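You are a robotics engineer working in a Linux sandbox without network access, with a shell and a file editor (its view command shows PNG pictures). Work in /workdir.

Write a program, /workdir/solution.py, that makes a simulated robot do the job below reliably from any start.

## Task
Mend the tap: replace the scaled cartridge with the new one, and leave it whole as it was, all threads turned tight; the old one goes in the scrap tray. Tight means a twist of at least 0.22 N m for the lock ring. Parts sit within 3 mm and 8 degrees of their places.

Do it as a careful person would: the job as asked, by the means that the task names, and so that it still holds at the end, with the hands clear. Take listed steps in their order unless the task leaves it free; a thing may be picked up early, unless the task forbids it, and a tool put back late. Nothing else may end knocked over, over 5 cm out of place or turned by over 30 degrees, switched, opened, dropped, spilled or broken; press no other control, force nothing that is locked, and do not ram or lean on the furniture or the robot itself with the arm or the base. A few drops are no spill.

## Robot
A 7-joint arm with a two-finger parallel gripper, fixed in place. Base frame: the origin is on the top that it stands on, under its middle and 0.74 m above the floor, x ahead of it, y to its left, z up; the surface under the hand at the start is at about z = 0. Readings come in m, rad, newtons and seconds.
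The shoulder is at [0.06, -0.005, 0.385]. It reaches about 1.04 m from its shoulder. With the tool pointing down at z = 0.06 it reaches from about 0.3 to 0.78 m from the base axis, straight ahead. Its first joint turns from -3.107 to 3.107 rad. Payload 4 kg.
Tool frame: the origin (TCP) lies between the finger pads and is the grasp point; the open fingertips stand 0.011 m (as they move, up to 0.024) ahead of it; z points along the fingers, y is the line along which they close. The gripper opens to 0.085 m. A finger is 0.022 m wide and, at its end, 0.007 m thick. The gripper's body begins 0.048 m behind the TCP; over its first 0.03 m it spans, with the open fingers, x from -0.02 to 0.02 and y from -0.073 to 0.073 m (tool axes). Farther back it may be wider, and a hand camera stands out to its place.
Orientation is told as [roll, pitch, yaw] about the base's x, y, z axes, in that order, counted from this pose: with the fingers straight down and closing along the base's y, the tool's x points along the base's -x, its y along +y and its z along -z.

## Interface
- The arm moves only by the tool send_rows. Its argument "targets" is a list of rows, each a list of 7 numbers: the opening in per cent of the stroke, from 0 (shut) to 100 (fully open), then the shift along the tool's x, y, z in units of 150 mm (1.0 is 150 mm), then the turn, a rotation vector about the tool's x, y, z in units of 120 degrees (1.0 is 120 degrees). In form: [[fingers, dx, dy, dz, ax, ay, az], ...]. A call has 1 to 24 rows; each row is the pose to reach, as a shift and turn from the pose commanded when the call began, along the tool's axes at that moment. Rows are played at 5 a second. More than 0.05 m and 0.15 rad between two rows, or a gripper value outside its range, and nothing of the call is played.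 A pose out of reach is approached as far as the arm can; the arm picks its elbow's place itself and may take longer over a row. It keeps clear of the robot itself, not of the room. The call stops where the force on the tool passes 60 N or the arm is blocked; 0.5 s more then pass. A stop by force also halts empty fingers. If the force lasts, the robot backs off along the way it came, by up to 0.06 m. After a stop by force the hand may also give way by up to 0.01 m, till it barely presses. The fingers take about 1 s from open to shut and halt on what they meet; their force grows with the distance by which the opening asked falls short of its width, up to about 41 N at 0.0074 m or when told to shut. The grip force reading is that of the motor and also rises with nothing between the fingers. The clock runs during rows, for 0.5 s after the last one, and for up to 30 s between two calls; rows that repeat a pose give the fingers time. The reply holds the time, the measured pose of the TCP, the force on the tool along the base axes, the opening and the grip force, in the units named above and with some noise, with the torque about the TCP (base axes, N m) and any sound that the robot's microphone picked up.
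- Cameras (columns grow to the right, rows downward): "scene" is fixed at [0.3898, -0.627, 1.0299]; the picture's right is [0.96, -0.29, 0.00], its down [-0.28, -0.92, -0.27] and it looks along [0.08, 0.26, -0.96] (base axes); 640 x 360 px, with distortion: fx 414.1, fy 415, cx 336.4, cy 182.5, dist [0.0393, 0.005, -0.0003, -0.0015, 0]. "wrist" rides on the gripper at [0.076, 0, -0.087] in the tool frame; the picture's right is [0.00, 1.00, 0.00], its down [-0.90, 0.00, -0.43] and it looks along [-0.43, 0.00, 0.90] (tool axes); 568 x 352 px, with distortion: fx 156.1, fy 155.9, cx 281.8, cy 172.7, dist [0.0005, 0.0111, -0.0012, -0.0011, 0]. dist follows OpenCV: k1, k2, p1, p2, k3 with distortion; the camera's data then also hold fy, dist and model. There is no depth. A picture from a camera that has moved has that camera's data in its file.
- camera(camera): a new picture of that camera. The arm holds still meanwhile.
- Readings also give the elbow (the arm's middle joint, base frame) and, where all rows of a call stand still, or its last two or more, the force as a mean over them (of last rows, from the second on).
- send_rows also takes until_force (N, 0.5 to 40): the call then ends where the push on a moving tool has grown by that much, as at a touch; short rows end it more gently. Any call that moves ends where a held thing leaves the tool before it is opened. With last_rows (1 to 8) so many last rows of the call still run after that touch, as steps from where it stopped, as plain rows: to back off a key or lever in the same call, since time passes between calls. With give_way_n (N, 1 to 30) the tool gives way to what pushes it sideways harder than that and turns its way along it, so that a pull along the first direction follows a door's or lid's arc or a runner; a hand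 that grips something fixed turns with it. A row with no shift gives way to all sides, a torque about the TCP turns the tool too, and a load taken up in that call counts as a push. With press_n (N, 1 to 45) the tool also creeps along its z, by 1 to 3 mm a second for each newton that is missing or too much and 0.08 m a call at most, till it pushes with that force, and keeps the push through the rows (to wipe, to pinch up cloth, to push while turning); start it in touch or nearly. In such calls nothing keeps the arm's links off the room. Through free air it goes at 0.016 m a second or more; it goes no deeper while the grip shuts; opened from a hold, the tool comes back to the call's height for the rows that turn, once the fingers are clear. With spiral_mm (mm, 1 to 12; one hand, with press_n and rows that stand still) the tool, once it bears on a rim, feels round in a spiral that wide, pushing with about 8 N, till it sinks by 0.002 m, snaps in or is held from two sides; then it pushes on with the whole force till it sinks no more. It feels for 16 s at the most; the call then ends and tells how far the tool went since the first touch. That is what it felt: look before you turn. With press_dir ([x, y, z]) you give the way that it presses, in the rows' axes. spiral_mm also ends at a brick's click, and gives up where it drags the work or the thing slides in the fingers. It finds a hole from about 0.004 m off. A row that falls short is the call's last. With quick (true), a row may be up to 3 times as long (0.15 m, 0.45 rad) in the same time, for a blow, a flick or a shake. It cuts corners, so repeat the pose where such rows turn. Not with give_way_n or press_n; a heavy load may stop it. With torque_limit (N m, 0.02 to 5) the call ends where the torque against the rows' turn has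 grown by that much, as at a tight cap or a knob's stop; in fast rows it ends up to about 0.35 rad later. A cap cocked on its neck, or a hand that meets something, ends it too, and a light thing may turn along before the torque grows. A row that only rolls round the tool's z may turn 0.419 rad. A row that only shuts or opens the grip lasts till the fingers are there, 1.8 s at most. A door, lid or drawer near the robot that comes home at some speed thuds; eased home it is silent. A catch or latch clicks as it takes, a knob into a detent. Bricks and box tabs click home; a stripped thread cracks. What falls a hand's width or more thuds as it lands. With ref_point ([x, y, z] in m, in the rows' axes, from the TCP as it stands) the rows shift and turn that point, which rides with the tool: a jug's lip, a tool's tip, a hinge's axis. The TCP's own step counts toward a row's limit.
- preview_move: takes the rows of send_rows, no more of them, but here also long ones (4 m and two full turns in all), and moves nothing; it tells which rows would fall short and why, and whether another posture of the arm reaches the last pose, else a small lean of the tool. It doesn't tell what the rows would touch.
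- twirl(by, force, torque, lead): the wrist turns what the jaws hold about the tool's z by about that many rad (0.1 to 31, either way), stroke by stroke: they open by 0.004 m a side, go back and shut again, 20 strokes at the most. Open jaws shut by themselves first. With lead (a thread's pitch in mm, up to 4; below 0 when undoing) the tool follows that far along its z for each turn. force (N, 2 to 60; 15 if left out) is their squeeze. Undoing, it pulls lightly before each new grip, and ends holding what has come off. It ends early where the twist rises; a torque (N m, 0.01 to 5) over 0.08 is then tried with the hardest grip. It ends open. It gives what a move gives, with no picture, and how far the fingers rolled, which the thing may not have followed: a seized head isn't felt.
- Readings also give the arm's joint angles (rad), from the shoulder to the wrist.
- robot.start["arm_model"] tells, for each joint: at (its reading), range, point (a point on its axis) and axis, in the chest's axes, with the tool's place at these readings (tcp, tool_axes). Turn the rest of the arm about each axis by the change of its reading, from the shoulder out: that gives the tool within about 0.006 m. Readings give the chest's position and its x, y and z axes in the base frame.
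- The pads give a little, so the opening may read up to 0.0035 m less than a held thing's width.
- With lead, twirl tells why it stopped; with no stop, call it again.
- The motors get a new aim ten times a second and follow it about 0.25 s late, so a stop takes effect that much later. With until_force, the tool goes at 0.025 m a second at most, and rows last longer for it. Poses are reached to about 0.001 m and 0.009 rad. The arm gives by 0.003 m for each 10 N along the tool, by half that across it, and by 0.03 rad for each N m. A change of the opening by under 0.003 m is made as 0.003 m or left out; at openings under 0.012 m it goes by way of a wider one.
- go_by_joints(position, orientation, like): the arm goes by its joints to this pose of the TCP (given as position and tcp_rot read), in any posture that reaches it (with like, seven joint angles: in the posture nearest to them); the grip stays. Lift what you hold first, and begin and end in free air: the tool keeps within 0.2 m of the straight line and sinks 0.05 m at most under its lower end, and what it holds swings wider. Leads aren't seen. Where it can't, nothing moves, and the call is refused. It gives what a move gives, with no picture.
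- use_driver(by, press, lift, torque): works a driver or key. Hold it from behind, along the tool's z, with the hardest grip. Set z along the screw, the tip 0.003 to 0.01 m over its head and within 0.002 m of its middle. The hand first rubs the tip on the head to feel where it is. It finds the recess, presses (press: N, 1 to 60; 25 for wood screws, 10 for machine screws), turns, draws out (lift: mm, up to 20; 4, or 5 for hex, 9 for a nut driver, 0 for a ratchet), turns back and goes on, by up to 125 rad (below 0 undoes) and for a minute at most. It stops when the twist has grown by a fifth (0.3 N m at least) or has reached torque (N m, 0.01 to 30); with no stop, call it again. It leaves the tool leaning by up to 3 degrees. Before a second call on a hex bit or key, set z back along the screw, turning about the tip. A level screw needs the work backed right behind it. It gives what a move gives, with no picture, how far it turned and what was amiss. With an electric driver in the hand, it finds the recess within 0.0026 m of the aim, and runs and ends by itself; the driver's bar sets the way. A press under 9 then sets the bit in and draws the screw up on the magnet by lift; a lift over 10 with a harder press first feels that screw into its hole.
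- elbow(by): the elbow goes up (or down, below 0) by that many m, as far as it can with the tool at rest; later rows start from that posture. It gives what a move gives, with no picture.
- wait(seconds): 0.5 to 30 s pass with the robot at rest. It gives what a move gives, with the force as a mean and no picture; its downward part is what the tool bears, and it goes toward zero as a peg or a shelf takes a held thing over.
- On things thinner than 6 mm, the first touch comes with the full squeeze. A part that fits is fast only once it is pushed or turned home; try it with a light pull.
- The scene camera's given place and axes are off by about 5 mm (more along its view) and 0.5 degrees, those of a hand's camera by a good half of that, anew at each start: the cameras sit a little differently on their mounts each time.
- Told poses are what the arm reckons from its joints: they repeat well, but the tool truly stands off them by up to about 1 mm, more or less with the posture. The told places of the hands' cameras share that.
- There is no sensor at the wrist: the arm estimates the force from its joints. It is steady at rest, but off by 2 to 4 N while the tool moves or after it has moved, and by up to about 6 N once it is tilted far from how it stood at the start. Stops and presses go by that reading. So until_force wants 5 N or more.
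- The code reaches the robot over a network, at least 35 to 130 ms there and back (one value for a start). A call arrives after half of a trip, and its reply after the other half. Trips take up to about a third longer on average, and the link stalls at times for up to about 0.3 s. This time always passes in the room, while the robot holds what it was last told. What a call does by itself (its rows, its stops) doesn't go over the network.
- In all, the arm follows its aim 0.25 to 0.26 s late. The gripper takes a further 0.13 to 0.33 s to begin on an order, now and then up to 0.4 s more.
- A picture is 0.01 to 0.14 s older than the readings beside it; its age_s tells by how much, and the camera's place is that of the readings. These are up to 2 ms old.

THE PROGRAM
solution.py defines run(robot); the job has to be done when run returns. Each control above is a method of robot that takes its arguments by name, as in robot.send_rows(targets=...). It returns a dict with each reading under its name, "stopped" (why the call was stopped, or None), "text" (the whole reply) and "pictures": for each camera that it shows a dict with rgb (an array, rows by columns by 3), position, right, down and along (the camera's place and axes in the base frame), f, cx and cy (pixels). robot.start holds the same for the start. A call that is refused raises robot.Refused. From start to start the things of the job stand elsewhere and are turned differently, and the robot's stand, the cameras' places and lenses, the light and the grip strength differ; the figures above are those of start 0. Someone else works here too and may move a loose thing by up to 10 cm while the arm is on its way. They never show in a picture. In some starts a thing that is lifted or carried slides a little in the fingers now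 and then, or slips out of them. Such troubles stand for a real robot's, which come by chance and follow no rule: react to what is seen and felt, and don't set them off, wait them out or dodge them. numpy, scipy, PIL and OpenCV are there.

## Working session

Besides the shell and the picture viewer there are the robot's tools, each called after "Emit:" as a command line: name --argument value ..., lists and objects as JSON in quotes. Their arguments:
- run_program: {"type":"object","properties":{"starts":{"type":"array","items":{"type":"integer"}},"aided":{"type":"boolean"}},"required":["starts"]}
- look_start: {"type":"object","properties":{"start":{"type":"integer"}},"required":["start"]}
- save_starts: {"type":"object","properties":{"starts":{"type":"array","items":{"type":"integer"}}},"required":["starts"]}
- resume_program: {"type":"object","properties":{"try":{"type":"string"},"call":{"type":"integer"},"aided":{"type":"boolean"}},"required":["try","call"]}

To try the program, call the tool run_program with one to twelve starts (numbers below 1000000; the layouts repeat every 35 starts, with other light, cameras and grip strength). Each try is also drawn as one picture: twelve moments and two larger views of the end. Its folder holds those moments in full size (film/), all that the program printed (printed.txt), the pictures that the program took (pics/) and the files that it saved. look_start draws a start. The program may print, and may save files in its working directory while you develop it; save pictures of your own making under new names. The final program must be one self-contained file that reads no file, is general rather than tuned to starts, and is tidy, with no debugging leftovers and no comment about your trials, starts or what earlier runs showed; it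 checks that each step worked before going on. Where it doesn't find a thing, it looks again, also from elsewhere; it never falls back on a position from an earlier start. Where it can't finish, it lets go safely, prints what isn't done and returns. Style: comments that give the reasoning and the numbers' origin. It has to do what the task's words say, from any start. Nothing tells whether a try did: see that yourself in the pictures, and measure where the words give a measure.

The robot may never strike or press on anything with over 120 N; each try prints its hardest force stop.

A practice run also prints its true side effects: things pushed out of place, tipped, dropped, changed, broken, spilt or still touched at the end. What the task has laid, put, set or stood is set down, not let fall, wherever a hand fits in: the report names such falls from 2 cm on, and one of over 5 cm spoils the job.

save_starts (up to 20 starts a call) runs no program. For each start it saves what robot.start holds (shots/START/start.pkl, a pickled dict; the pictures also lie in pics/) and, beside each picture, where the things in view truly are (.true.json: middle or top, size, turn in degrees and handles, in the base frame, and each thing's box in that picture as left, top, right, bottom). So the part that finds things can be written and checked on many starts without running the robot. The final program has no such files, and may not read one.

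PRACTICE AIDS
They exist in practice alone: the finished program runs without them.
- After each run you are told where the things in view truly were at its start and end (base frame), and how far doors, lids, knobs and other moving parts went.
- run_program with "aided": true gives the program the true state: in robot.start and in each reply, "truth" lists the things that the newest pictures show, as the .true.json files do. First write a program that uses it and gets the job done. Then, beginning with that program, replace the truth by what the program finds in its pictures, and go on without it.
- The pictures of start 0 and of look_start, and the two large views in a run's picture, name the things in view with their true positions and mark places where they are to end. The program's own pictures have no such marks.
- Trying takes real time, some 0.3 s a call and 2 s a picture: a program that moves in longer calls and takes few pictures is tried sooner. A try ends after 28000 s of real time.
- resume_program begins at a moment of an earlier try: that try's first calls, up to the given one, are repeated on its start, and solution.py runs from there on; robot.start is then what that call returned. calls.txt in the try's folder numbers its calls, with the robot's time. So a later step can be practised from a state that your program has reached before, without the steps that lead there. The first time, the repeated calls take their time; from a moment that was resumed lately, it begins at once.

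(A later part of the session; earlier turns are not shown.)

```bash
cd /workdir && cat dev/src/40_hand*
```

```text
ALL_TURNS = around(720)
UPRIGHT = [0.003, 0.003, 0.003, 1e-4, 1e-4, 1e-4]   # slack of a fit that only shifts the part


def pick(options, score, what):
    """The option that scores best; none may be out of reach."""
    scores = [score(*option) for option in options]
    if max(scores) == -np.inf:
        raise Trouble(f"the hand cannot get at {what}")
    return options[int(np.argmax(scores))]


class Hand:
    """Goes about the bench, looks, takes parts up and stands them down."""

    def __init__(self, robot, bench):
        self.robot, self.bench, self.arm = robot, bench, Arm(robot)
        self.rig = Rig(View(robot.start["pictures"]["wrist"]), self.arm.p, self.arm.R)
        self.hold = None
        self.outlooks, self.untouched = [], []      # the overview's poses, and its first pictures
        self.tried = []                             # grips on fallen parts, and poses that parking failed at

    def look(self):
        return self.rig.apply(View(self.robot.camera(camera="wrist")["pictures"]["wrist"]), self.arm.opening)

    def comfort(self, p, R, balls, blocks, enough=0.025, least=0.0):
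        """How well a pose suits: the arm's ease, less what the room round the hand lacks of `enough`."""
        ease = self.arm.ease(p, R)
        clear = room(p, R, balls, blocks) if ease > -np.inf else np.zeros(1)
        return ease - np.sum(np.maximum(enough - clear, 0)) if clear.min() > least else -np.inf

    def misgiving(self, p, R):
        """What it takes off a pose's worth that ones like it were tried before."""
        return 0.12 * sum(np.linalg.norm(p - old_p) < 0.025 and np.trace(R.T @ old_R) > 2.7 for old_p, old_R in self.tried)

    def go(self, p, R):
        """Up, across and down to this pose."""
        arm = self.arm
        arm.resync()
        arrived = not arm.contorted or arm.straighten()
        if lean_of(R) > FAR_LEAN:       # it leans last, or the wrist might have to come too near the shoulder
            mild = max((attitude(yaw_of(R), lean) for lean in (0.0, 0.3, 0.6)), key=lambda axes: arm.ease(p, axes))
            leaning = [(p, attitude(yaw_of(R), lean, roll_of(R))) for lean in np.linspace(lean_of(mild), lean_of(R), 8)]
            over = at(p, max(self.heights(leaning, p[2] + 0.04)))
            arrived = arrived and self.cross(over, mild) and arm.line(over, R)
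        else:
            arrived = arrived and self.cross(p, R)
        arrived = arrived and arm.line(p, R)
        if lean_of(R) > FAR_LEAN: say('leaned', np.round(arm.reply["joint angles"], 1), arm.reply["elbow"])  #D
        self.check_hold()
        if not arrived and np.linalg.norm(arm.p - p) > 0.005:
            say('go failed', p, arm.p, arm.reply["joint angles"])  #D
            raise Trouble("the arm was stopped on its way")

    def heights(self, poses, least):
        """For each pose the lowest height from `least` on that leaves 16 mm round the hand and its load."""
        if self.bench.tap is None:
            return [max(least, TRAVEL_Z)] * len(poses)
        balls, blocks, found = hand_balls(self.arm.opening, self.hold), self.bench.obstacles(), []
        for p, R in poses:
            hang = np.max(-self.hold.hull @ R[2]) if self.hold else 0.0
            z, over_all = least, max(TRAVEL_Z, self.bench.tap_top() + 0.02 + hang)
            while z < over_all and room(at(p, z), R, balls, blocks).min() < 0.016:
                z = min(z + 0.02, over_all)
            found.append(z)
        return found

    def cross(self, p, R):
        """Bring the tool over this pose, sinking as soon as there is room, so that nothing could fall far."""
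        arm = self.arm
        poses = arm.route(arm.p, at(p, arm.p[2]), R)
        heights = self.heights(poses, max(p[2], min(arm.p[2], CARRY_Z)))
        z = max(arm.p[2], *heights)
        if z > arm.p[2] + 0.002 and not arm.line(at(arm.p, z)):
            return False
        for i, (point, _) in enumerate(poses):
            z = point[2] = max(z - 0.028, *heights[max(i - 1, 0):])
        return arm.play(poses)

    def check_hold(self):
        """Raise if the part is no longer in the fingers; it is then believed to stand under them."""
        if self.hold and abs(self.arm.opening - self.hold.width) > 0.004:
            part = self.hold.part
            self.forget_hold()
            part.foot[2], part.axes = part.seat if part.on_tap else self.bench.ground(part.foot), spin(part.yaw)
            raise Trouble(f"the {part.name} slipped out of the fingers")

    def forget_hold(self):
        part, arm = self.hold.part, self.arm
        part.foot, part.axes = arm.p + arm.R @ self.hold.foot, arm.R @ self.hold.axes
        part.on_tap = apart(part.foot, self.bench.tap) < 0.012
        self.hold = None

    def grip(self, part, width, within=0.004):
        """Shut the fingers on the part; their opening tells whether it is between them."""
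        arm = self.arm
        arm.open_to(0.0)
        say('grip', part.name, arm.opening, arm.reply["grasp_force"])  #D
        if abs(arm.opening - width) > within:
            arm.open_to(width + 0.016)
            raise Trouble(f"the fingers missed the {part.name}")

    def take_hold(self, part):
        """Note how the gripped part lies in the hand; the fingers have drawn it to their middle."""
        arm = self.arm
        foot = (part.foot - arm.p) @ arm.R - [0, (part.middle - arm.p) @ arm.R[:, 1], 0]
        self.hold, part.foot, part.on_tap = Hold(part, foot, arm.R.T @ part.axes, arm.opening), None, False

    def lift(self, height, step):
        """Lift the held part straight up till its foot is at this height."""
        arm = self.arm
        arm.rise(max(height - (arm.p + arm.R @ self.hold.foot)[2], 0), step=step, rest=1)
        self.check_hold()

    def let_go(self):
        """Open, and draw the fingers back till their tips are clear of the part."""
        arm, hold = self.arm, self.hold
        self.forget_hold()
        arm.open_to(max(hold.part.wide, hold.width + 0.016))
        arm.resync()
        arm.line(arm.p - (0.033 - hold.hull[:, 2].min()) * arm.R[:, 2], step=0.015)

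    def close_in(self, p, R):
        """Bring the open fingers down round a part, feeling for anything in their way."""
        arm = self.arm
        if not arm.line(p, R, step=0.004, until_force=10) and not arm.line(p, R, step=0.002, until_force=7):
            raise Trouble("the fingers met something on their way down")
        arm.settle(p, R)

    def overhead(self, xy, z, R):
        """The TCP at the height z that puts the camera straight over xy."""
        return at(xy[:2] - (R @ self.rig.place)[:2], z)

    def outlook(self, place, z, aside=np.zeros(2)):
        """A pose to see a place from straight over it or this far aside, with the TCP at the height z or
        as little above as will do."""
        arm, balls, blocks = self.arm, hand_balls(self.arm.opening, self.hold), self.bench.obstacles()

        def score(p, R):
            way = place - p - R @ self.rig.place
            in_view = way @ R @ self.rig.axes[2] > np.cos(0.7) * np.linalg.norm(way)
            turn = abs(arm.winding(p, R) - arm.winding(arm.p, arm.R)) if aside.any() else 0.0
            return self.comfort(p, R, balls, blocks, least=0.012) - 0.2 * p[2] - 0.002 * turn if in_view else -np.inf

        axes = [arm.wound(place, winding, lean) for winding in around(12) for lean in (0.0, 0.3)]
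        spots = [(arm.nearest(place[:2] + share * aside), min(z + more, 0.3))
                 for more, share in ((0.0, 1), (0.04, 1), (0.08, 1), (0.12, 0.5), (0.18, 0))]
        return pick([(self.overhead(*spot, R), R) for R in axes for spot in spots], score, "a place to look from")

    def look_down(self, place, z, aside=np.zeros(2)):
        self.go(*self.outlook(place, z, aside))
        return self.look()

    def scan(self, near, finder, what):
        """Look along the board, first near the given place, till finder(view) gives something."""
        others = sorted((self.bench.spot(along, 0) for along in (-0.28, 0.0, 0.28)), key=lambda xy: apart(xy, near))
        for aside in (np.zeros(2), 0.1 * heading(0.0), 0.1 * heading(2.1), 0.1 * heading(4.2)):
            for xy in [near] + others:
                found = finder(self.look_down(at(xy, BOARD_Z), TRAVEL_Z, aside))
                if found is not None:
                    return found
        raise Trouble(f"{what} is nowhere to be seen")

    def overview(self):
        """Pictures of the whole board, each time from the same poses so that they can be compared."""
        self.arm.open_to(STROKE)
        if not self.outlooks:
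            spots = [(-0.3, -0.08), (-0.05, -0.08), (0.2, -0.08), (0.3, 0.08), (0.05, 0.08), (-0.2, 0.08)]
            self.outlooks = [self.outlook(at(self.bench.spot(*spot), BOARD_Z), TRAVEL_Z) for spot in spots]
        views = []
        for pose in self.outlooks:
            self.go(*pose)
            views.append(self.look())
        self.untouched = self.untouched or views
        return views

    def inspect(self, part, near, half=0.024, rival=0.0):
        """Look closely at a place, from three sides and from above; the part's score if it lies there, else 0.

        Its pose is noted, unless it scored better elsewhere."""
        z, sides = min(near[2] + 0.095, TRAVEL_Z), self.arm.bearing(near) + np.array([-2.1, 0.0, 2.1])
        self.arm.open_to(STROKE)
        views = [self.look_down(near, z, 0.07 * heading(side)) for side in sides] + [self.look_down(near, z)]
        score, foot, axes = how_it_lies(part, views, near, half, self.bench)
        say('inspect', part.name, near, half, 'score', round(score, 2), 'middle', foot + axes @ [-0.032 * bool(part.handle), 0, part.height / 2], 'tilt', round(np.degrees(np.arccos(axes[2, 2]))))  #D
        if score < max(part.shape.enough, rival):
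            return 0.0
        part.foot, part.axes, part.on_tap = foot, axes, apart(foot, self.bench.tap) < 0.004
        return score

    def locate(self, part):
        """Find a part wherever and however it lies. Other things can score up to 0.5, so it looks on after such."""
        bench, best = self.bench, 0.0

        def places():
            if part.foot is not None:       # it may have caught on the tap, in the hand's way
                yield at(bench.tap, bench.tap_top(but=part) - 0.005 if part.handle else NECK_TOP + 0.018), 0.036
            yield from ((place, 0.024) for place in likely_places(part, self.overview(), self.untouched, bench))

        for near, half in places():
            best = self.inspect(part, near, half, best) or best
            if best > 0.52:
                return
        if not best:
            raise Trouble(f"the {part.name} is nowhere to be seen")

    def seek(self, part, will_do=lambda part: False):
        """Find a part, and stand it on the board unless it stands there, rests on the tap or `will_do`."""
        self.locate(part)
        for _ in range(8):
            flat = abs(part.middle[2] - part.height / 2 - BOARD_Z) < 0.003 and not self.bench.in_tray(part)
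            if abs(part.axes[2, 2]) > np.cos(0.11) and (flat or part.rests):
                part.level()
                if part.axes[2, 2] > 0:
                    return
            if will_do(part):
                return
            self.pick_up(part)
            self.park()
            put = part.axes[:, 2]
            if not self.inspect(part, part.middle):
                self.locate(part)
            elif part.axes[:, 2] @ put < -0.8:      # on its side its ends look alike, and it cannot have turned over
                part.foot, part.axes = part.foot + part.height * part.axes[:, 2], part.axes * [1, -1, -1]
        raise Trouble(f"the {part.name} will not stand")

    def pick_up(self, part):
        """Take up a part that lies anyhow, with the grip from which it can best be set down."""
        arm, blocks, own = self.arm, self.bench.blocks(but=part), np.array(part.blocks())
        others = np.r_[blocks, own[len(part.shape.drums):]]     # a handle is in the way like anything else

        def start(p, R):
            """From here the fingers come in, their tips clear of the part's body."""
            return p - (0.028 - np.min((part.foot + part.body @ part.axes.T - p) @ R[:, 2])) * R[:, 2]

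        def score(p, R, width):
            snug, wide = hand_balls(width + 0.003), hand_balls(width + 0.016)
            ease = min(arm.ease(p, R), arm.ease(start(p, R), R))
            if ease == -np.inf or min(room(p, R, snug, own).min(), room(p, R, wide, own).min()) < 0:
                return -np.inf
            way_in = [(p + start(p, R)) / 2] + [start(p, R) + z * UP for z in (0.0, 0.03, 0.06, 0.1)]
            clear = np.min([room(p, R, snug, others)] + [room(point, R, wide, others) for point in [p] + way_in], 0)
            if clear.min() < 0.001 or min(room(point, R, wide, own).min() for point in way_in) < 0.001:
                return -np.inf
            merit = Hold(part, (part.foot - p) @ R, R.T @ part.axes, width).setting()[0]
            off_middle = np.linalg.norm(p + (finger_lead(width) - 0.008) * R[:, 2] - part.middle)
            # Poses are known to 2 or 3 mm, so a tight grip is no better than one that needs a second go.
            tight = 3 * max(0.005 - clear[:2].min(), 0) + 25 * max(0.008 - clear[2:].min(), 0)
            # The leaflet mostly stands some 3 cm farther off than its nearest place.
            tight += 8 * max(0.008 - room(p, R, wide, self.bench.leaflets()).min(), 0)
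            return merit + ease - tight - 0.5 * off_middle - 0.05 * abs(roll_of(R)) - self.misgiving(p, R)

        def freedom(way):
            clear = [room(arm.p + far * way, arm.R, balls, blocks).min() for far in (0.005, 0.01, 0.02, 0.03, 0.045, 0.06)]
            return np.sum(np.minimum(clear, 0.004)) + 0.004 * way[2]

        p, R, width = pick(list(part.grips()), score, f"the {part.name}")
        say('pick_up', part.name, 'width', round(width, 3), 'lean', round(lean_of(R), 2), 'roll', round(R[2, 1], 2), 'winding', round(arm.winding(p, R), 2), 'room', round(room(p, R, hand_balls(width + 0.016), others[2:]).min(), 4))  #D
        self.tried.append((p, R))
        arm.open_to(width + 0.016)
        self.go(start(p, R), R)
        self.close_in(p, R)
        self.grip(part, width, 0.0055)      # a cartridge's lug may add 4 mm
        self.take_hold(part)
        # It may be hooked on the tap, or lie under the spout, so it need not come away straight up.
        balls = hand_balls(width, self.hold)
        way = max((spin(towards) @ tipped(slope) @ UP for slope in (0.0, 0.3, 0.7, 1.3) for towards in around(8)), key=freedom)
        free = arm.line(arm.aim_p + 0.06 * way, step=0.004, until_force=14)
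        say('   away', way, free, np.round(self.hold.setting(), 2))  #D
        self.check_hold()
        if not free:
            self.let_go()
            raise Trouble(f"the {part.name} does not come away")

    def spot_part(self, part, view, half, pitch):
        """Where within `half` of its supposed place the view shows the part standing, or None."""
        R = spin(part.yaw)
        score, foot = part.shape.search([view], at(part.foot, self.bench.ground(part.foot)), R, square_grid(half, pitch))
        foot, _, share = part.shape.fit([view], foot, R, [0.003, 0.003, 1e-4, 1e-4, 1e-4, 1e-4])
        say('spot', part.name, foot, round(score, 2), round(share, 2))  #D
        return foot if (score + share) / 2 > part.shape.enough else None

    def find(self, part):
        """Find a loose part from close above, wherever it has got to, and give that view."""
        for _ in range(5):
            view = self.look_down(part.foot, part.foot[2] + part.height + 0.04)
            foot = self.spot_part(part, view, 0.03, 0.0015)
            supposed = part.foot
            if foot is None:
                self.seek(part)
            else:
                part.foot = foot
            if apart(part.foot, supposed) < (0.003 if foot is None else 0.012):
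                if part.pointer:
                    score, yaw = part.pointer([view], part.foot, np.eye(3), ALL_TURNS)
                    part.axes = spin(yaw)
                    say('pointer', round(score, 2), np.degrees(part.yaw))  #D
                return view
        raise Trouble(f"the {part.name} does not stay where it is seen")

    def fetch(self, part, home):
        """Take a loose part up, if possible with a grip that can also bring it to the foot and yaw `home`."""
        arm, bench = self.arm, self.bench

        def score(twist, lean):
            R, there = attitude(part.yaw + twist, lean), attitude(home[1] + twist, lean)
            onward = max(arm.ease(part.grasp(home[0], there), there), -1.0)
            return self.comfort(part.grasp(part.foot, R), R, hand_balls(part.wide), bench.obstacles(but=part)) + onward

        grips = [(twist, lean) for twist in around(part.sides) for lean in (0.0, 0.15, 0.3, 0.45, 0.6)]
        for _ in range(5):
            arm.open_to(part.wide)
            views = [self.find(part)]
            twist, lean = max(grips, key=lambda grip: score(*grip))
            if score(twist, lean) < -0.9:       # it stands awkwardly, so it is moved first
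                self.pick_up(part)
                self.park()
                continue
            R = attitude(part.yaw + twist, lean)
            say('fetch', part.name, 'twist', np.degrees(twist), 'lean', lean, 'winding', arm.winding(part.foot, R))  #D
            # Someone may move it as the hand comes near, so it is seen again from over it and from round it.
            arm.open_to(part.wide)
            self.go(part.grasp(part.foot + UP * (part.height - part.tips + 0.008), R), R)
            if not self.still_there(part, views):
                continue
            self.close_in(part.grasp(part.foot, R), R)
            if self.still_there(part, views):
                arm.settle(part.grasp(part.foot, R), R)
                self.grip(part, part.width)
                if part.sides == 4:     # a square stem is turned square to the pads
                    part.axes = spin(yaw_of(arm.R) - twist)
                self.take_hold(part)
                self.lift(bench.ground(arm.p) + 0.03, 0.005)
                return
        raise Trouble(f"the {part.name} keeps moving")

    def still_there(self, part, views):
        """Take one more view and refine the part's place with it, unless it shows that the part has moved."""
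        view, R = self.look(), spin(part.yaw)
        score, seen = part.shape.search([view], part.foot, R, square_grid(0.02, 0.001))
        say('again', part.name, round(score, 2), (seen - part.foot) * 1000)  #D
        if score < 0.6 * part.shape.enough or apart(seen, part.foot) > 0.0035:
            return False
        views.append(view)
        before = part.foot  #D
        part.foot, _, share = part.shape.fit(views, part.foot, R, UPRIGHT)
        say('   joint', (part.foot - before) * 1000, part.foot, round(share, 2))  #D
        return True

    def regard(self, view):
        """See how the part lies in the hand now: it may have slid down, turned, or tipped between the pads."""
        hold, part = self.hold, self.hold.part
        tcp, R, _ = view.hand
        foot, axes = tcp + R @ hold.foot, R @ hold.axes
        score, foot = part.shape.search([view], foot, axes, np.outer(np.arange(-0.012, 0.0025, 0.0005), UP), cost=8.0)
        if part.handle:
            axes = axes @ spin(part.pointer([view], foot, axes, np.arange(-0.4, 0.4, 0.008))[1])
        level = spin(yaw_of(R))
        foot, axes, share = part.shape.fit([view], foot, axes, [0.0004, 1e-4, 0.002, 1e-4, 0.03 if part.pointer else 0.005, 1e-4],
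                                           level, part.tips + 0.008)
        say('regard', part.name, round(score, 2), round(share, 2), 'foot', (foot - tcp - R @ hold.foot) @ level * 1000,  #D
            'turn', np.degrees(Rotation.from_matrix(axes @ (R @ hold.axes).T).as_rotvec() @ level))  #D
        hold.foot, hold.axes = (foot - tcp) @ R, R.T @ axes

    def set_down(self, p, R, sink=0.0):
        """Bring the held part to the ground, due at about this pose, and let go only when it bears on it.

        One that would still `sink` far is pressed on, so that it turns between the pads and lies down."""
        arm, name = self.arm, self.hold.part.name
        self.go(p + 0.018 * UP, R)
        for _ in range(4):      # a stop in free air is the force reading's drift
            touched = arm.feel(0.03, 5.0, 0.0015)
            self.check_hold()
            say('stand', name, touched, round((arm.p[2] - p[2]) * 1000, 1))  #D
            if touched and (arm.p[2] < p[2] + 0.003 or arm.held_back(-0.003)):
                if sink > SINK:
                    arm.feel(sink, 12.0, 0.002)
                    say('   pressed', round((arm.p[2] - p[2]) * 1000, 1), 'of', round(sink * 1000))  #D
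                self.let_go()
                return
        raise Trouble(f"the {name} found no ground")

    def park(self):
        """Set the held part down on a free place of the board, near the tap and easy to take it up from."""
        arm, bench, hold = self.arm, self.bench, self.hold
        balls, blocks = hand_balls(hold.part.wide, hold), bench.obstacles()
        _, lean, height, sink = hold.setting()

        def score(p, R):
            axis = R @ hold.axes[:, 2]
            worth = min(self.comfort(point + 0.002 * UP, R, balls, blocks, 0.05) for point in (p, p - 0.05 * abs(lean) * R[:, 2]))
            if abs(axis[2]) < 0.5:      # from its side it is taken up again with the camera low over its top
                worth += max(self.comfort(p, attitude(direction(-axis), LEANS[0]), balls[:-len(hold.hull)], blocks[2:], 0.05), -0.2)
            near_edge = max(abs((p[:2] - bench.board[:2]) @ across) - 0.05, 0)
            return worth - 0.04 * apart(p, bench.tap) - 0.2 * near_edge - self.misgiving(p, R)

        across = heading(bench.board[2] + np.pi / 2)
        spots = [bench.spot(along, aside) for along in np.arange(-0.36, 0.37, 0.02) for aside in np.arange(-0.1, 0.11, 0.025)]
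        poses = [(at(xy, BOARD_Z + height), attitude(bench.board[2] + turn, lean)) for xy in spots
                 if 0.34 < arm.radius(xy) < 0.66 and apart(xy, bench.tray) > 0.1 for turn in around(8)]
        p, R = pick(poses, score, "a free place")
        say('park', hold.part.name, p, 'lean', round(lean, 2), 'winding', round(arm.winding(p, R), 2), 'room', round(room(p, R, balls, blocks[2:]).min(), 3))  #D
        self.tried.append((p, R))
        self.set_down(p, R, sink)
        self.tried.pop()

    def confirm_standing(self, part):
        foot = self.spot_part(part, self.look(), 0.01, 0.001)
        if foot is None:
            raise Trouble(f"the {part.name} is not seen to stand where it was put")
        part.foot, part.axes = foot, spin(part.yaw)
```

```bash
cd /workdir && cat dev/src/50_job*
```

```text
PITCH = 0.0015              # of the ring's thread, which is about three turns long
HALF_STROKE = 1.5           # the wrist turns the ring from this winding on one side to the other
# Where a part jams on its way onto the tap, it is tried again this far off: (x, y, yaw).
NUDGES = [(0, 0, 0)] + [(*(size * heading(angle)), turn) for size, turns in ((0.001, (0.05, -0.05)), (0.002, (0.11, -0.11)))
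                        for angle, turn in zip(around(6), 3 * turns)]


class Job:
    """The mend, step by step."""

    def __init__(self, robot):
        self.lever = Part("lever", LEVER, 0.0234, 0.030, width=0.046, tips=0.0036, sides=2, entry=0.191, seat=0.1726,
                          proud=0.002, pointer=handle_turn, handle=0.085)
        self.shroud = Part("shroud", SHROUD, 0.0278, 0.027, width=0.0545, tips=0.003, sides=12, entry=0.163, seat=0.1447,
                           proud=0.002)
        self.ring = Part("lock ring", RING, 0.024, 0.0153, width=0.047, tips=0.0025, sides=12, entry=0.159, seat=0.1475,
                         proud=0.0045)
        self.old = Part("scaled cartridge", SCALED, 0.0175, 0.068, width=0.0237, tips=0.039, sides=12, entry=NECK_TOP,
                        seat=0.1225)
        self.new = Part("new cartridge", CARTRIDGE, 0.0175, 0.068, width=0.0088, tips=0.0515, sides=4, entry=NECK_TOP,
                        seat=0.1225, pointer=lug_turn, on_tap=False)
        self.robot, self.bench = robot, Bench([self.lever, self.shroud, self.ring, self.old, self.new])
        self.hand = Hand(robot, self.bench)
        self.arm = self.hand.arm

    def steps(self):
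        """(what it is, the part that it handles, how it is done), in the leaflet's order."""
        return [("find the tap", None, self.find_tap),
                ("find the tray and the new cartridge", None, self.find_others),
                ("take the lever off", self.lever, self.take_off),
                ("take the shroud off", self.shroud, self.take_off),
                ("take the lock ring off", self.ring, self.take_off),
                ("put the scaled cartridge in the tray", self.old, self.scrap),
                ("put the new cartridge in", self.new, self.put_on),
                ("screw the lock ring tight", self.ring, self.put_on),
                ("snap the shroud on", self.shroud, self.put_on),
                ("snap the lever on", self.lever, self.put_on)]

    # ---- finding the kit

    def glimpses(self):
        """Views of the bench: those of the start, then new ones from ever other places."""
        yield View(self.robot.start["pictures"]["scene"])
        for bearing in (self.arm.bearing(self.arm.p), -1.5, -0.7, 0.0, 0.7, 1.5):
            xy = self.arm.shoulder[:2] + 0.42 * heading(bearing)
            self.hand.go(at(xy, 0.42), self.arm.wound(xy))
            yield self.hand.look()
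            yield View(self.robot.camera(camera="scene")["pictures"]["scene"])

    def find_tap(self):
        """Find board and tap, and calibrate the hand's camera on them."""
        for view in self.glimpses():
            board = rough_board(view)
            plinth = None if board is None else rough_plinth(view, board)
            say('glimpse', board, plinth)  #D
            found = None if plinth is None else self.survey(board, plinth)
            if found is not None:
                self.bench.tap, self.bench.board = found
                for part in (self.lever, self.shroud, self.ring, self.old):
                    part.foot, part.axes = at(self.bench.tap, part.seat), spin(self.bench.tap[2])
                return
        raise Trouble("the tap is nowhere to be seen")

    def survey(self, board, plinth):
        """Look at a supposed tap from above and from all round: (tap, board), or None if it is none."""
        arm, hand, shots = self.arm, self.hand, []

        def shoot(xy, z, winding):
            hand.go(at(xy, z), arm.wound(xy, winding))
            shots.append((hand.look(), arm.p, arm.R))
            return shots[-1][0]

        for winding in (0.0, 1.5, -1.5):    # glare can hide the lever's dots from one side
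            view = shoot(plinth, 0.36, winding)
            nearer = rough_board(view)
            board = board if nearer is None else nearer
            seen = rough_plinth(view, board)
            if seen is None:
                continue
            plinth = seen
            score, red, blue = find_dots(view, plinth[:2], 0.05, HUB_Z)
            say('survey', board, plinth, round(score, 2))  #D
            if score > DOTS_CLEAR:
                break
        else:
            return None
        # The plinth gives the finer yaw, the dots tell which end of it is which.
        yaw = direction(red - blue) - np.pi / 2
        yaw += wrap(2 * (plinth[2] - yaw)) / 2
        tap = np.r_[(red + blue) / 2 - DOTS[0] * heading(yaw), yaw]
        for z, winding in ((0.27, 0.77), (0.235, 2.3), (0.235, -0.77), (0.27, -2.3), (0.235, 0.0)):
            shoot(tap, z, winding)
        return hand.rig.calibrate(shots, tap, board)

    def find_others(self):
        """The tray stands behind the tap, so the search starts there."""
        self.find_tray(self.bench.tap[:2] + 0.2 * heading(self.bench.tap[2]))
        self.hand.seek(self.new)

    def find_tray(self, near):
        self.bench.tray = self.hand.scan(near, lambda view: rough_tray(view, self.bench.board), "the tray")
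        say('tray', self.bench.tray)  #D

    def tap_moved(self, view):
        """Check by its plinth that the tap stands where it stood; if not, find it anew."""
        bench, old = self.bench, self.bench.tap

        def finder(view):
            plinth = rough_plinth(view, bench.board)
            if plinth is None:
                return None
            yaw = old[2] + wrap(2 * (plinth[2] - old[2])) / 2
            return fit_plinth(view, np.r_[plinth[:2] - PLINTH_X * heading(yaw), yaw])

        # One view of the plinth is good to 2 mm, so only more than that counts.
        tap = fit_plinth(view, old)
        say('plinth', tap if tap is None else (tap - old) * 1000)  #D
        if tap is None or apart(tap, old) > 0.004:
            tap = self.hand.scan(old, finder, "the tap")
        if apart(tap, old) < 0.004:
            return False
        self.note_tap(tap)
        return True

    def note_tap(self, tap):
        """The tap stands loose and creeps a little under the work; what is on it goes along."""
        for part in self.bench.parts:
            if part.rests:
                part.foot, part.axes = at(tap, part.foot[2]), spin(tap[2])
        self.bench.tap = tap

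    def measure(self, shape, low, high):
        """Where this shape is on the tap, its foot between two heights; None if it is not there.

        A view from straight above fixes x and y, one from beside that the height."""
        hand, bench = self.hand, self.bench
        z = bench.tap_top() + 0.042
        above = hand.look_down(at(bench.tap, NECK_TOP), z)
        hand.go(at(bench.tap, z), attitude(yaw_of(self.arm.R)))
        aside, R = hand.look(), spin(bench.tap[2])
        if self.tap_moved(aside):
            raise Trouble("the tap has been moved")
        score, foot = shape.search([above], at(bench.tap, low + 0.004), R, square_grid(0.008, 0.001))
        score_aside, foot = shape.search([aside], foot, R, np.outer(np.arange(low, high, 0.001) - foot[2], UP))
        foot, _, share = shape.fit([above, aside], foot, R, UPRIGHT)
        say('measure', round(score, 2), round(score_aside, 2), round(share, 2), (foot[:2] - bench.tap[:2]) * 1000, round(foot[2], 4))  #D
        # Chrome scores less here than on the wood, since the plinth behind it is grey too.
        return foot if max(score, score_aside) > 0.33 and share > 0.33 else None

    def examine(self, part):
        """Find a part on the tap; False unless it rests there."""
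        say('examine', part.name)  #D
        foot = self.measure(SUNK if part is self.new else part.shape, part.seat - 0.004, part.seat + 0.012)
        if foot is None:
            return False
        part.foot, part.on_tap = at(foot, max(foot[2], part.seat)), True
        if part.rests:      # the shroud's and the old cartridge's edges are too faint to give the axis
            faint = part in (self.shroud, self.old)
            self.note_tap(self.bench.tap if faint else np.r_[foot[:2], self.bench.tap[2]])
        return part.rests

    # ---- taking apart

    def take(self, part, lean=0.0):
        """Get the part into the hand, from the tap or from wherever it stands."""
        arm, hand, tap = self.arm, self.hand, self.bench.tap
        if hand.hold:
            return
        if not part.on_tap:
            hand.fetch(part, (at(tap, part.seat), tap[2]))
            return
        foot = part.foot
        axes = [(attitude(part.yaw + twist, lean),) for twist in around(part.sides)]
        R, = pick(axes, lambda R: arm.ease(part.grasp(foot, R), R), f"the {part.name}")
        if part is self.ring:
            R = arm.wound(tap, -HALF_STROKE)
        self.surround(part, R)
        if part is self.ring:
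            self.unscrew()
        else:
            hand.grip(part, part.width)
        hand.take_hold(part)
        # Lever and shroud pop off at about 8 N; a slow start keeps the arm from jumping then.
        hand.lift(foot[2] + 0.012, 0.002)
        hand.lift(self.bench.tap_top() + 0.015, 0.008)
        say('off', part.name, arm.sounds)  #D

    def surround(self, part, R):
        """Put the open fingers round a part on the tap."""
        self.arm.open_to(part.wide)
        self.hand.go(part.grasp(part.foot + UP * (part.height - part.tips + 0.006), R), R)
        self.hand.close_in(part.grasp(part.foot, R), R)

    def stroke(self, sense, push=0.0, **options):
        """Grip the ring anew and turn it half a turn along its thread, up for sense 1, down for -1.

        Gives whether the stroke ran to its end."""
        arm, ring, tap = self.arm, self.ring, self.bench.tap
        start = arm.wound(tap, -sense * HALF_STROKE)
        p = ring.grasp(at(tap, ring.foot[2]), start)
        arm.open_to(ring.wide)
        arm.resync()
        arm.play(arm.route(p, p, start))
        arm.settle(p, start)
        self.hand.grip(ring, ring.width)
        rise = sense * PITCH * HALF_STROKE / np.pi
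        whole = arm.line(arm.aim_p + (rise - push) * UP, arm.wound(tap, sense * HALF_STROKE), **options)
        ring.foot = at(tap, ring.foot[2] + PITCH * (arm.winding(tap, arm.R) + sense * HALF_STROKE) / (2 * np.pi))
        return whole

    def unscrew(self):
        """Turn the ring till a light pull lifts it, and keep hold of it."""
        arm, ring = self.arm, self.ring
        for _ in range(12):
            self.stroke(1)
            if ring.foot[2] > ring.seat + ring.proud - 0.001 and not arm.held_back(0.003):
                ring.foot = ring.foot + 0.003 * UP
                return
        arm.open_to(ring.wide)
        raise Trouble("the lock ring does not come off")

    def take_off(self, part):
        """Take a part off the tap and park it."""
        if part.on_tap:
            if not self.examine(part):
                raise Trouble(f"the {part.name} is not seen on the tap")
            self.take(part)
            self.hand.park()
            self.hand.confirm_standing(part)

    def scrap(self, part):
        """Stand the old cartridge in the tray. For a far tray the hand leans, and grips it so from the first."""
        arm, hand, bench = self.arm, self.hand, self.bench

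        def ease(lean):
            R = arm.wound(bench.tray, 0.0, lean)
            return arm.ease(part.grasp(at(bench.tray[:2] + 0.01 * heading(arm.bearing(bench.tray)), TRAY_FLOOR), R), R)

        if bench.in_tray(part):
            return
        lean = max((0.6, 0.45, 0.3, 0.15, 0.0), key=ease)
        self.take(part, lean)
        for _ in range(4):
            # It need not stand in the very middle: the tray has 30 mm to spare round it.
            inward = -heading(arm.bearing(bench.tray))
            places = [(at(bench.tray[:2] + shift * inward, TRAY_FLOOR), yaw) for shift in (0, 0.01, 0.02) for yaw in around(24)]
            foot, yaw = pick(places, lambda foot, yaw: arm.ease(*hand.hold.pose(foot, yaw)) - apart(foot, bench.tray), "the tray")
            hand.go(*hand.hold.pose(foot + 0.05 * UP, yaw))
            tray = rough_tray(hand.look(), bench.board)
            say('tray', tray, 'lean', lean)  #D
            if tray is None:
                self.find_tray(bench.tray)
                continue
            moved, bench.tray = apart(tray, bench.tray), tray
            if moved < 0.012:
                break
        else:
            raise Trouble("the tray does not stay where it is seen")
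        hand.set_down(*hand.hold.pose(foot, yaw))
        hand.confirm_standing(part)
        if not bench.in_tray(part):
            raise Trouble("the scaled cartridge is not in the tray")

    # ---- building up

    def put_on(self, part):
        """Bring a part to its seat on the tap and make it fast there."""
        hand, bench = self.hand, self.bench
        if part is self.new and not part.on_tap:
            neck = self.measure(NECK, BODY_TOP - 0.004, BODY_TOP + 0.004)
            if neck is None:
                raise Trouble("the tap's empty neck is not seen")
            self.note_tap(np.r_[neck[:2], bench.tap[2]])
        if not part.rests:
            self.take(part)
            self.lower(part)
            if not self.examine(part):
                raise Trouble(f"the {part.name} does not sit down on the tap")
        if part is self.ring:
            self.tighten()
        elif part is not self.new:
            self.snap(part)

    def lower(self, part):
        """Thread the held part onto the tap till it rests there, and let go."""
        arm, hand, tap = self.arm, self.hand, self.bench.tap
        hold, rest = hand.hold, part.seat + part.proud

        def height():
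            return (arm.p + arm.R @ hold.foot)[2]

        def aim(xy, z, turn=0.0):
            pose = hold.pose(at(xy, z), tap[2] + turn)
            arm.line(*pose)
            arm.settle(*pose, hold.foot)

        hand.go(*hold.pose(at(tap, self.bench.tap_top() + 0.018), tap[2]))
        view = hand.look()
        hand.regard(view)
        if self.tap_moved(view):
            raise Trouble("the tap has been moved")
        aim(tap, height())
        arm.feel(height() - part.entry - 0.005, 8.0, 0.002)
        arm.sounds.clear()
        stops_inside = 0
        for tried, (dx, dy, turn) in enumerate(NUDGES):
            # Once it is in, the tap holds it sideways, and only its yaw is left to try.
            xy = (arm.p + arm.R @ hold.foot)[:2] if stops_inside else tap[:2] + [dx, dy]
            aim(xy, height() + 0.003 * bool(tried), turn if part.pointer else 0.0)
            say('  off', ((arm.p + arm.R @ hold.foot)[:2] - tap[:2]) * 1000)  #D
            touched = arm.feel(height() - rest + 0.015, 6.0)
            hand.check_hold()
            say('lower', part.name, round(dx * 1000, 1), round(dy * 1000, 1), turn, touched, round((height() - rest) * 1000, 1), arm.reply["contact_force"], arm.sounds)  #D
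            stops_inside += height() < part.entry - 0.008
            # It may only seem high for having slid in the fingers; a look will tell, once it cannot fall.
            if height() < rest + 0.0035 or stops_inside > 3:
                if tried and part is self.lever:
                    arm.line(R=spin(-turn) @ arm.aim_R)
                hand.let_go()
                return
        raise Trouble(f"the {part.name} jams on the tap")

    def snap(self, part):
        """Press a part home with the fingertips, since it would slide through a grip at the 25 N needed."""
        arm, hand, tap = self.arm, self.hand, self.bench.tap
        opening = 0.030 if part is self.shroud else 0.012      # on the shroud, astride the cartridge's collar
        home = part.seat + part.height + finger_lead(opening)
        arm.open_to(opening)
        for force in (30.0, 40.0):
            hand.go(at(tap, home + 0.008), arm.wound(tap))
            arm.feel(0.024, force, 0.0012)
            high = arm.p[2] - home
            say('press', part.name, round(high * 1000, 1), arm.reply["contact_force"], arm.sounds)  #D
            arm.resync()
            if not arm.line(at(arm.p, home + 0.025), step=0.01):    # the part may pass for held and lost
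                arm.line(at(arm.p, home + 0.025), step=0.01)
            # It snaps audibly. The fingertips give its height to 1 mm, half of what it sinks in snapping.
            if high < (0.002 if "snap" in arm.sounds else 0.0005 if force > 30 else -np.inf):
                part.foot = at(tap, part.seat)
                return
        raise Trouble(f"the {part.name} does not snap home")

    def tighten(self):
        """Screw the ring down till it bears with well over the 0.22 N m asked."""
        arm, ring, tap = self.arm, self.ring, self.bench.tap
        self.surround(ring, arm.wound(tap, HALF_STROKE))
        for _ in range(14):
            # The push of 1 mm, some 3 N, starts the thread.
            whole = self.stroke(-1, push=0.001, torque_limit=0.3)
            say('stroke', whole, round(arm.winding(tap, arm.R), 2), round(arm.twist, 2), round(ring.foot[2], 4), arm.sounds)  #D
            if (not whole or arm.twist > 0.25) and self.nip_up():
                break
        else:
            arm.open_to(ring.wide)
            raise Trouble("the lock ring does not get tight")
        arm.open_to(ring.wide)
        if not (self.examine(ring) and ring.foot[2] < ring.seat + 0.002):
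            raise Trouble("the lock ring binds before it is home")

    def nip_up(self):
        """Turn on in small steps and tell whether the ring is tight; the torque stop also trips on noise.

        A free ring reads 0.16 N m at most in the mean. A weak grip slips at about 0.4 N m."""
        twists = []
        for _ in range(18):
            self.arm.line(R=spin(-0.02) @ self.arm.aim_R)
            twists.append(self.arm.twist)
            if len(twists) > 2 and np.mean(twists[-3:]) > 0.55:
                break
        say('nip', np.round(twists, 2), self.arm.sounds)  #D
        return np.mean(twists[-3:]) > 0.55 or np.mean(twists[-8:]) > 0.32

    # ---- when things go wrong

    def unload(self):
        """Take the held part off the tap, if it is on it, and park it."""
        self.arm.resync()
        if apart(self.arm.p, self.bench.tap) < 0.03:
            self.hand.lift(self.bench.tap_top() + 0.015, 0.003)
        self.hand.park()

    def recover(self, part):
        """Get the hand free, and the part standing on the board or resting on the tap."""
        if self.hand.hold:
            self.unload()
        self.arm.resync()
        self.hand.seek(part, lambda part: part is self.old and self.bench.in_tray(part))
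        self.note_tap(self.bench.tap)

    def attempt(self, what, part, action):
        """Do one step, and make good what goes wrong in it up to seven times."""
        for left in range(7, -1, -1):
            try:
                if left < 7 and part:
                    self.recover(part)
                say('STEP', what)  #D
                return action(part) if part else action()
            except (Trouble, self.robot.Refused) as trouble:
                print(f"{what}: {trouble}")
                if not left:
                    raise Trouble(str(trouble)) from None

    def withdraw(self):
        """Stand down what is held, and take the hand up and away from everything."""
        arm, hand = self.arm, self.hand
        for _ in range(4):
            if hand.hold:
                try:
                    self.unload()
                except (Trouble, self.robot.Refused) as trouble:
                    print(f"stand down what is held: {trouble}")
        if hand.hold:       # there is no good place, so it is set on whatever lies under it
            arm.feel(0.4, 6.0, 0.003)
        arm.open_to(STROKE)
        arm.resync()
        arm.line(at(arm.p, max(arm.p[2], SWING_Z)))


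def run(robot):
    job = Job(robot)
    steps = job.steps()
    try:
        while steps:
            job.attempt(*steps[0])
            del steps[0]
        print("The tap is mended, and the scaled cartridge stands in the tray.")
    except Trouble:
        print("Not done: " + "; ".join(what for what, _, _ in steps) + ".")
    job.withdraw()
```

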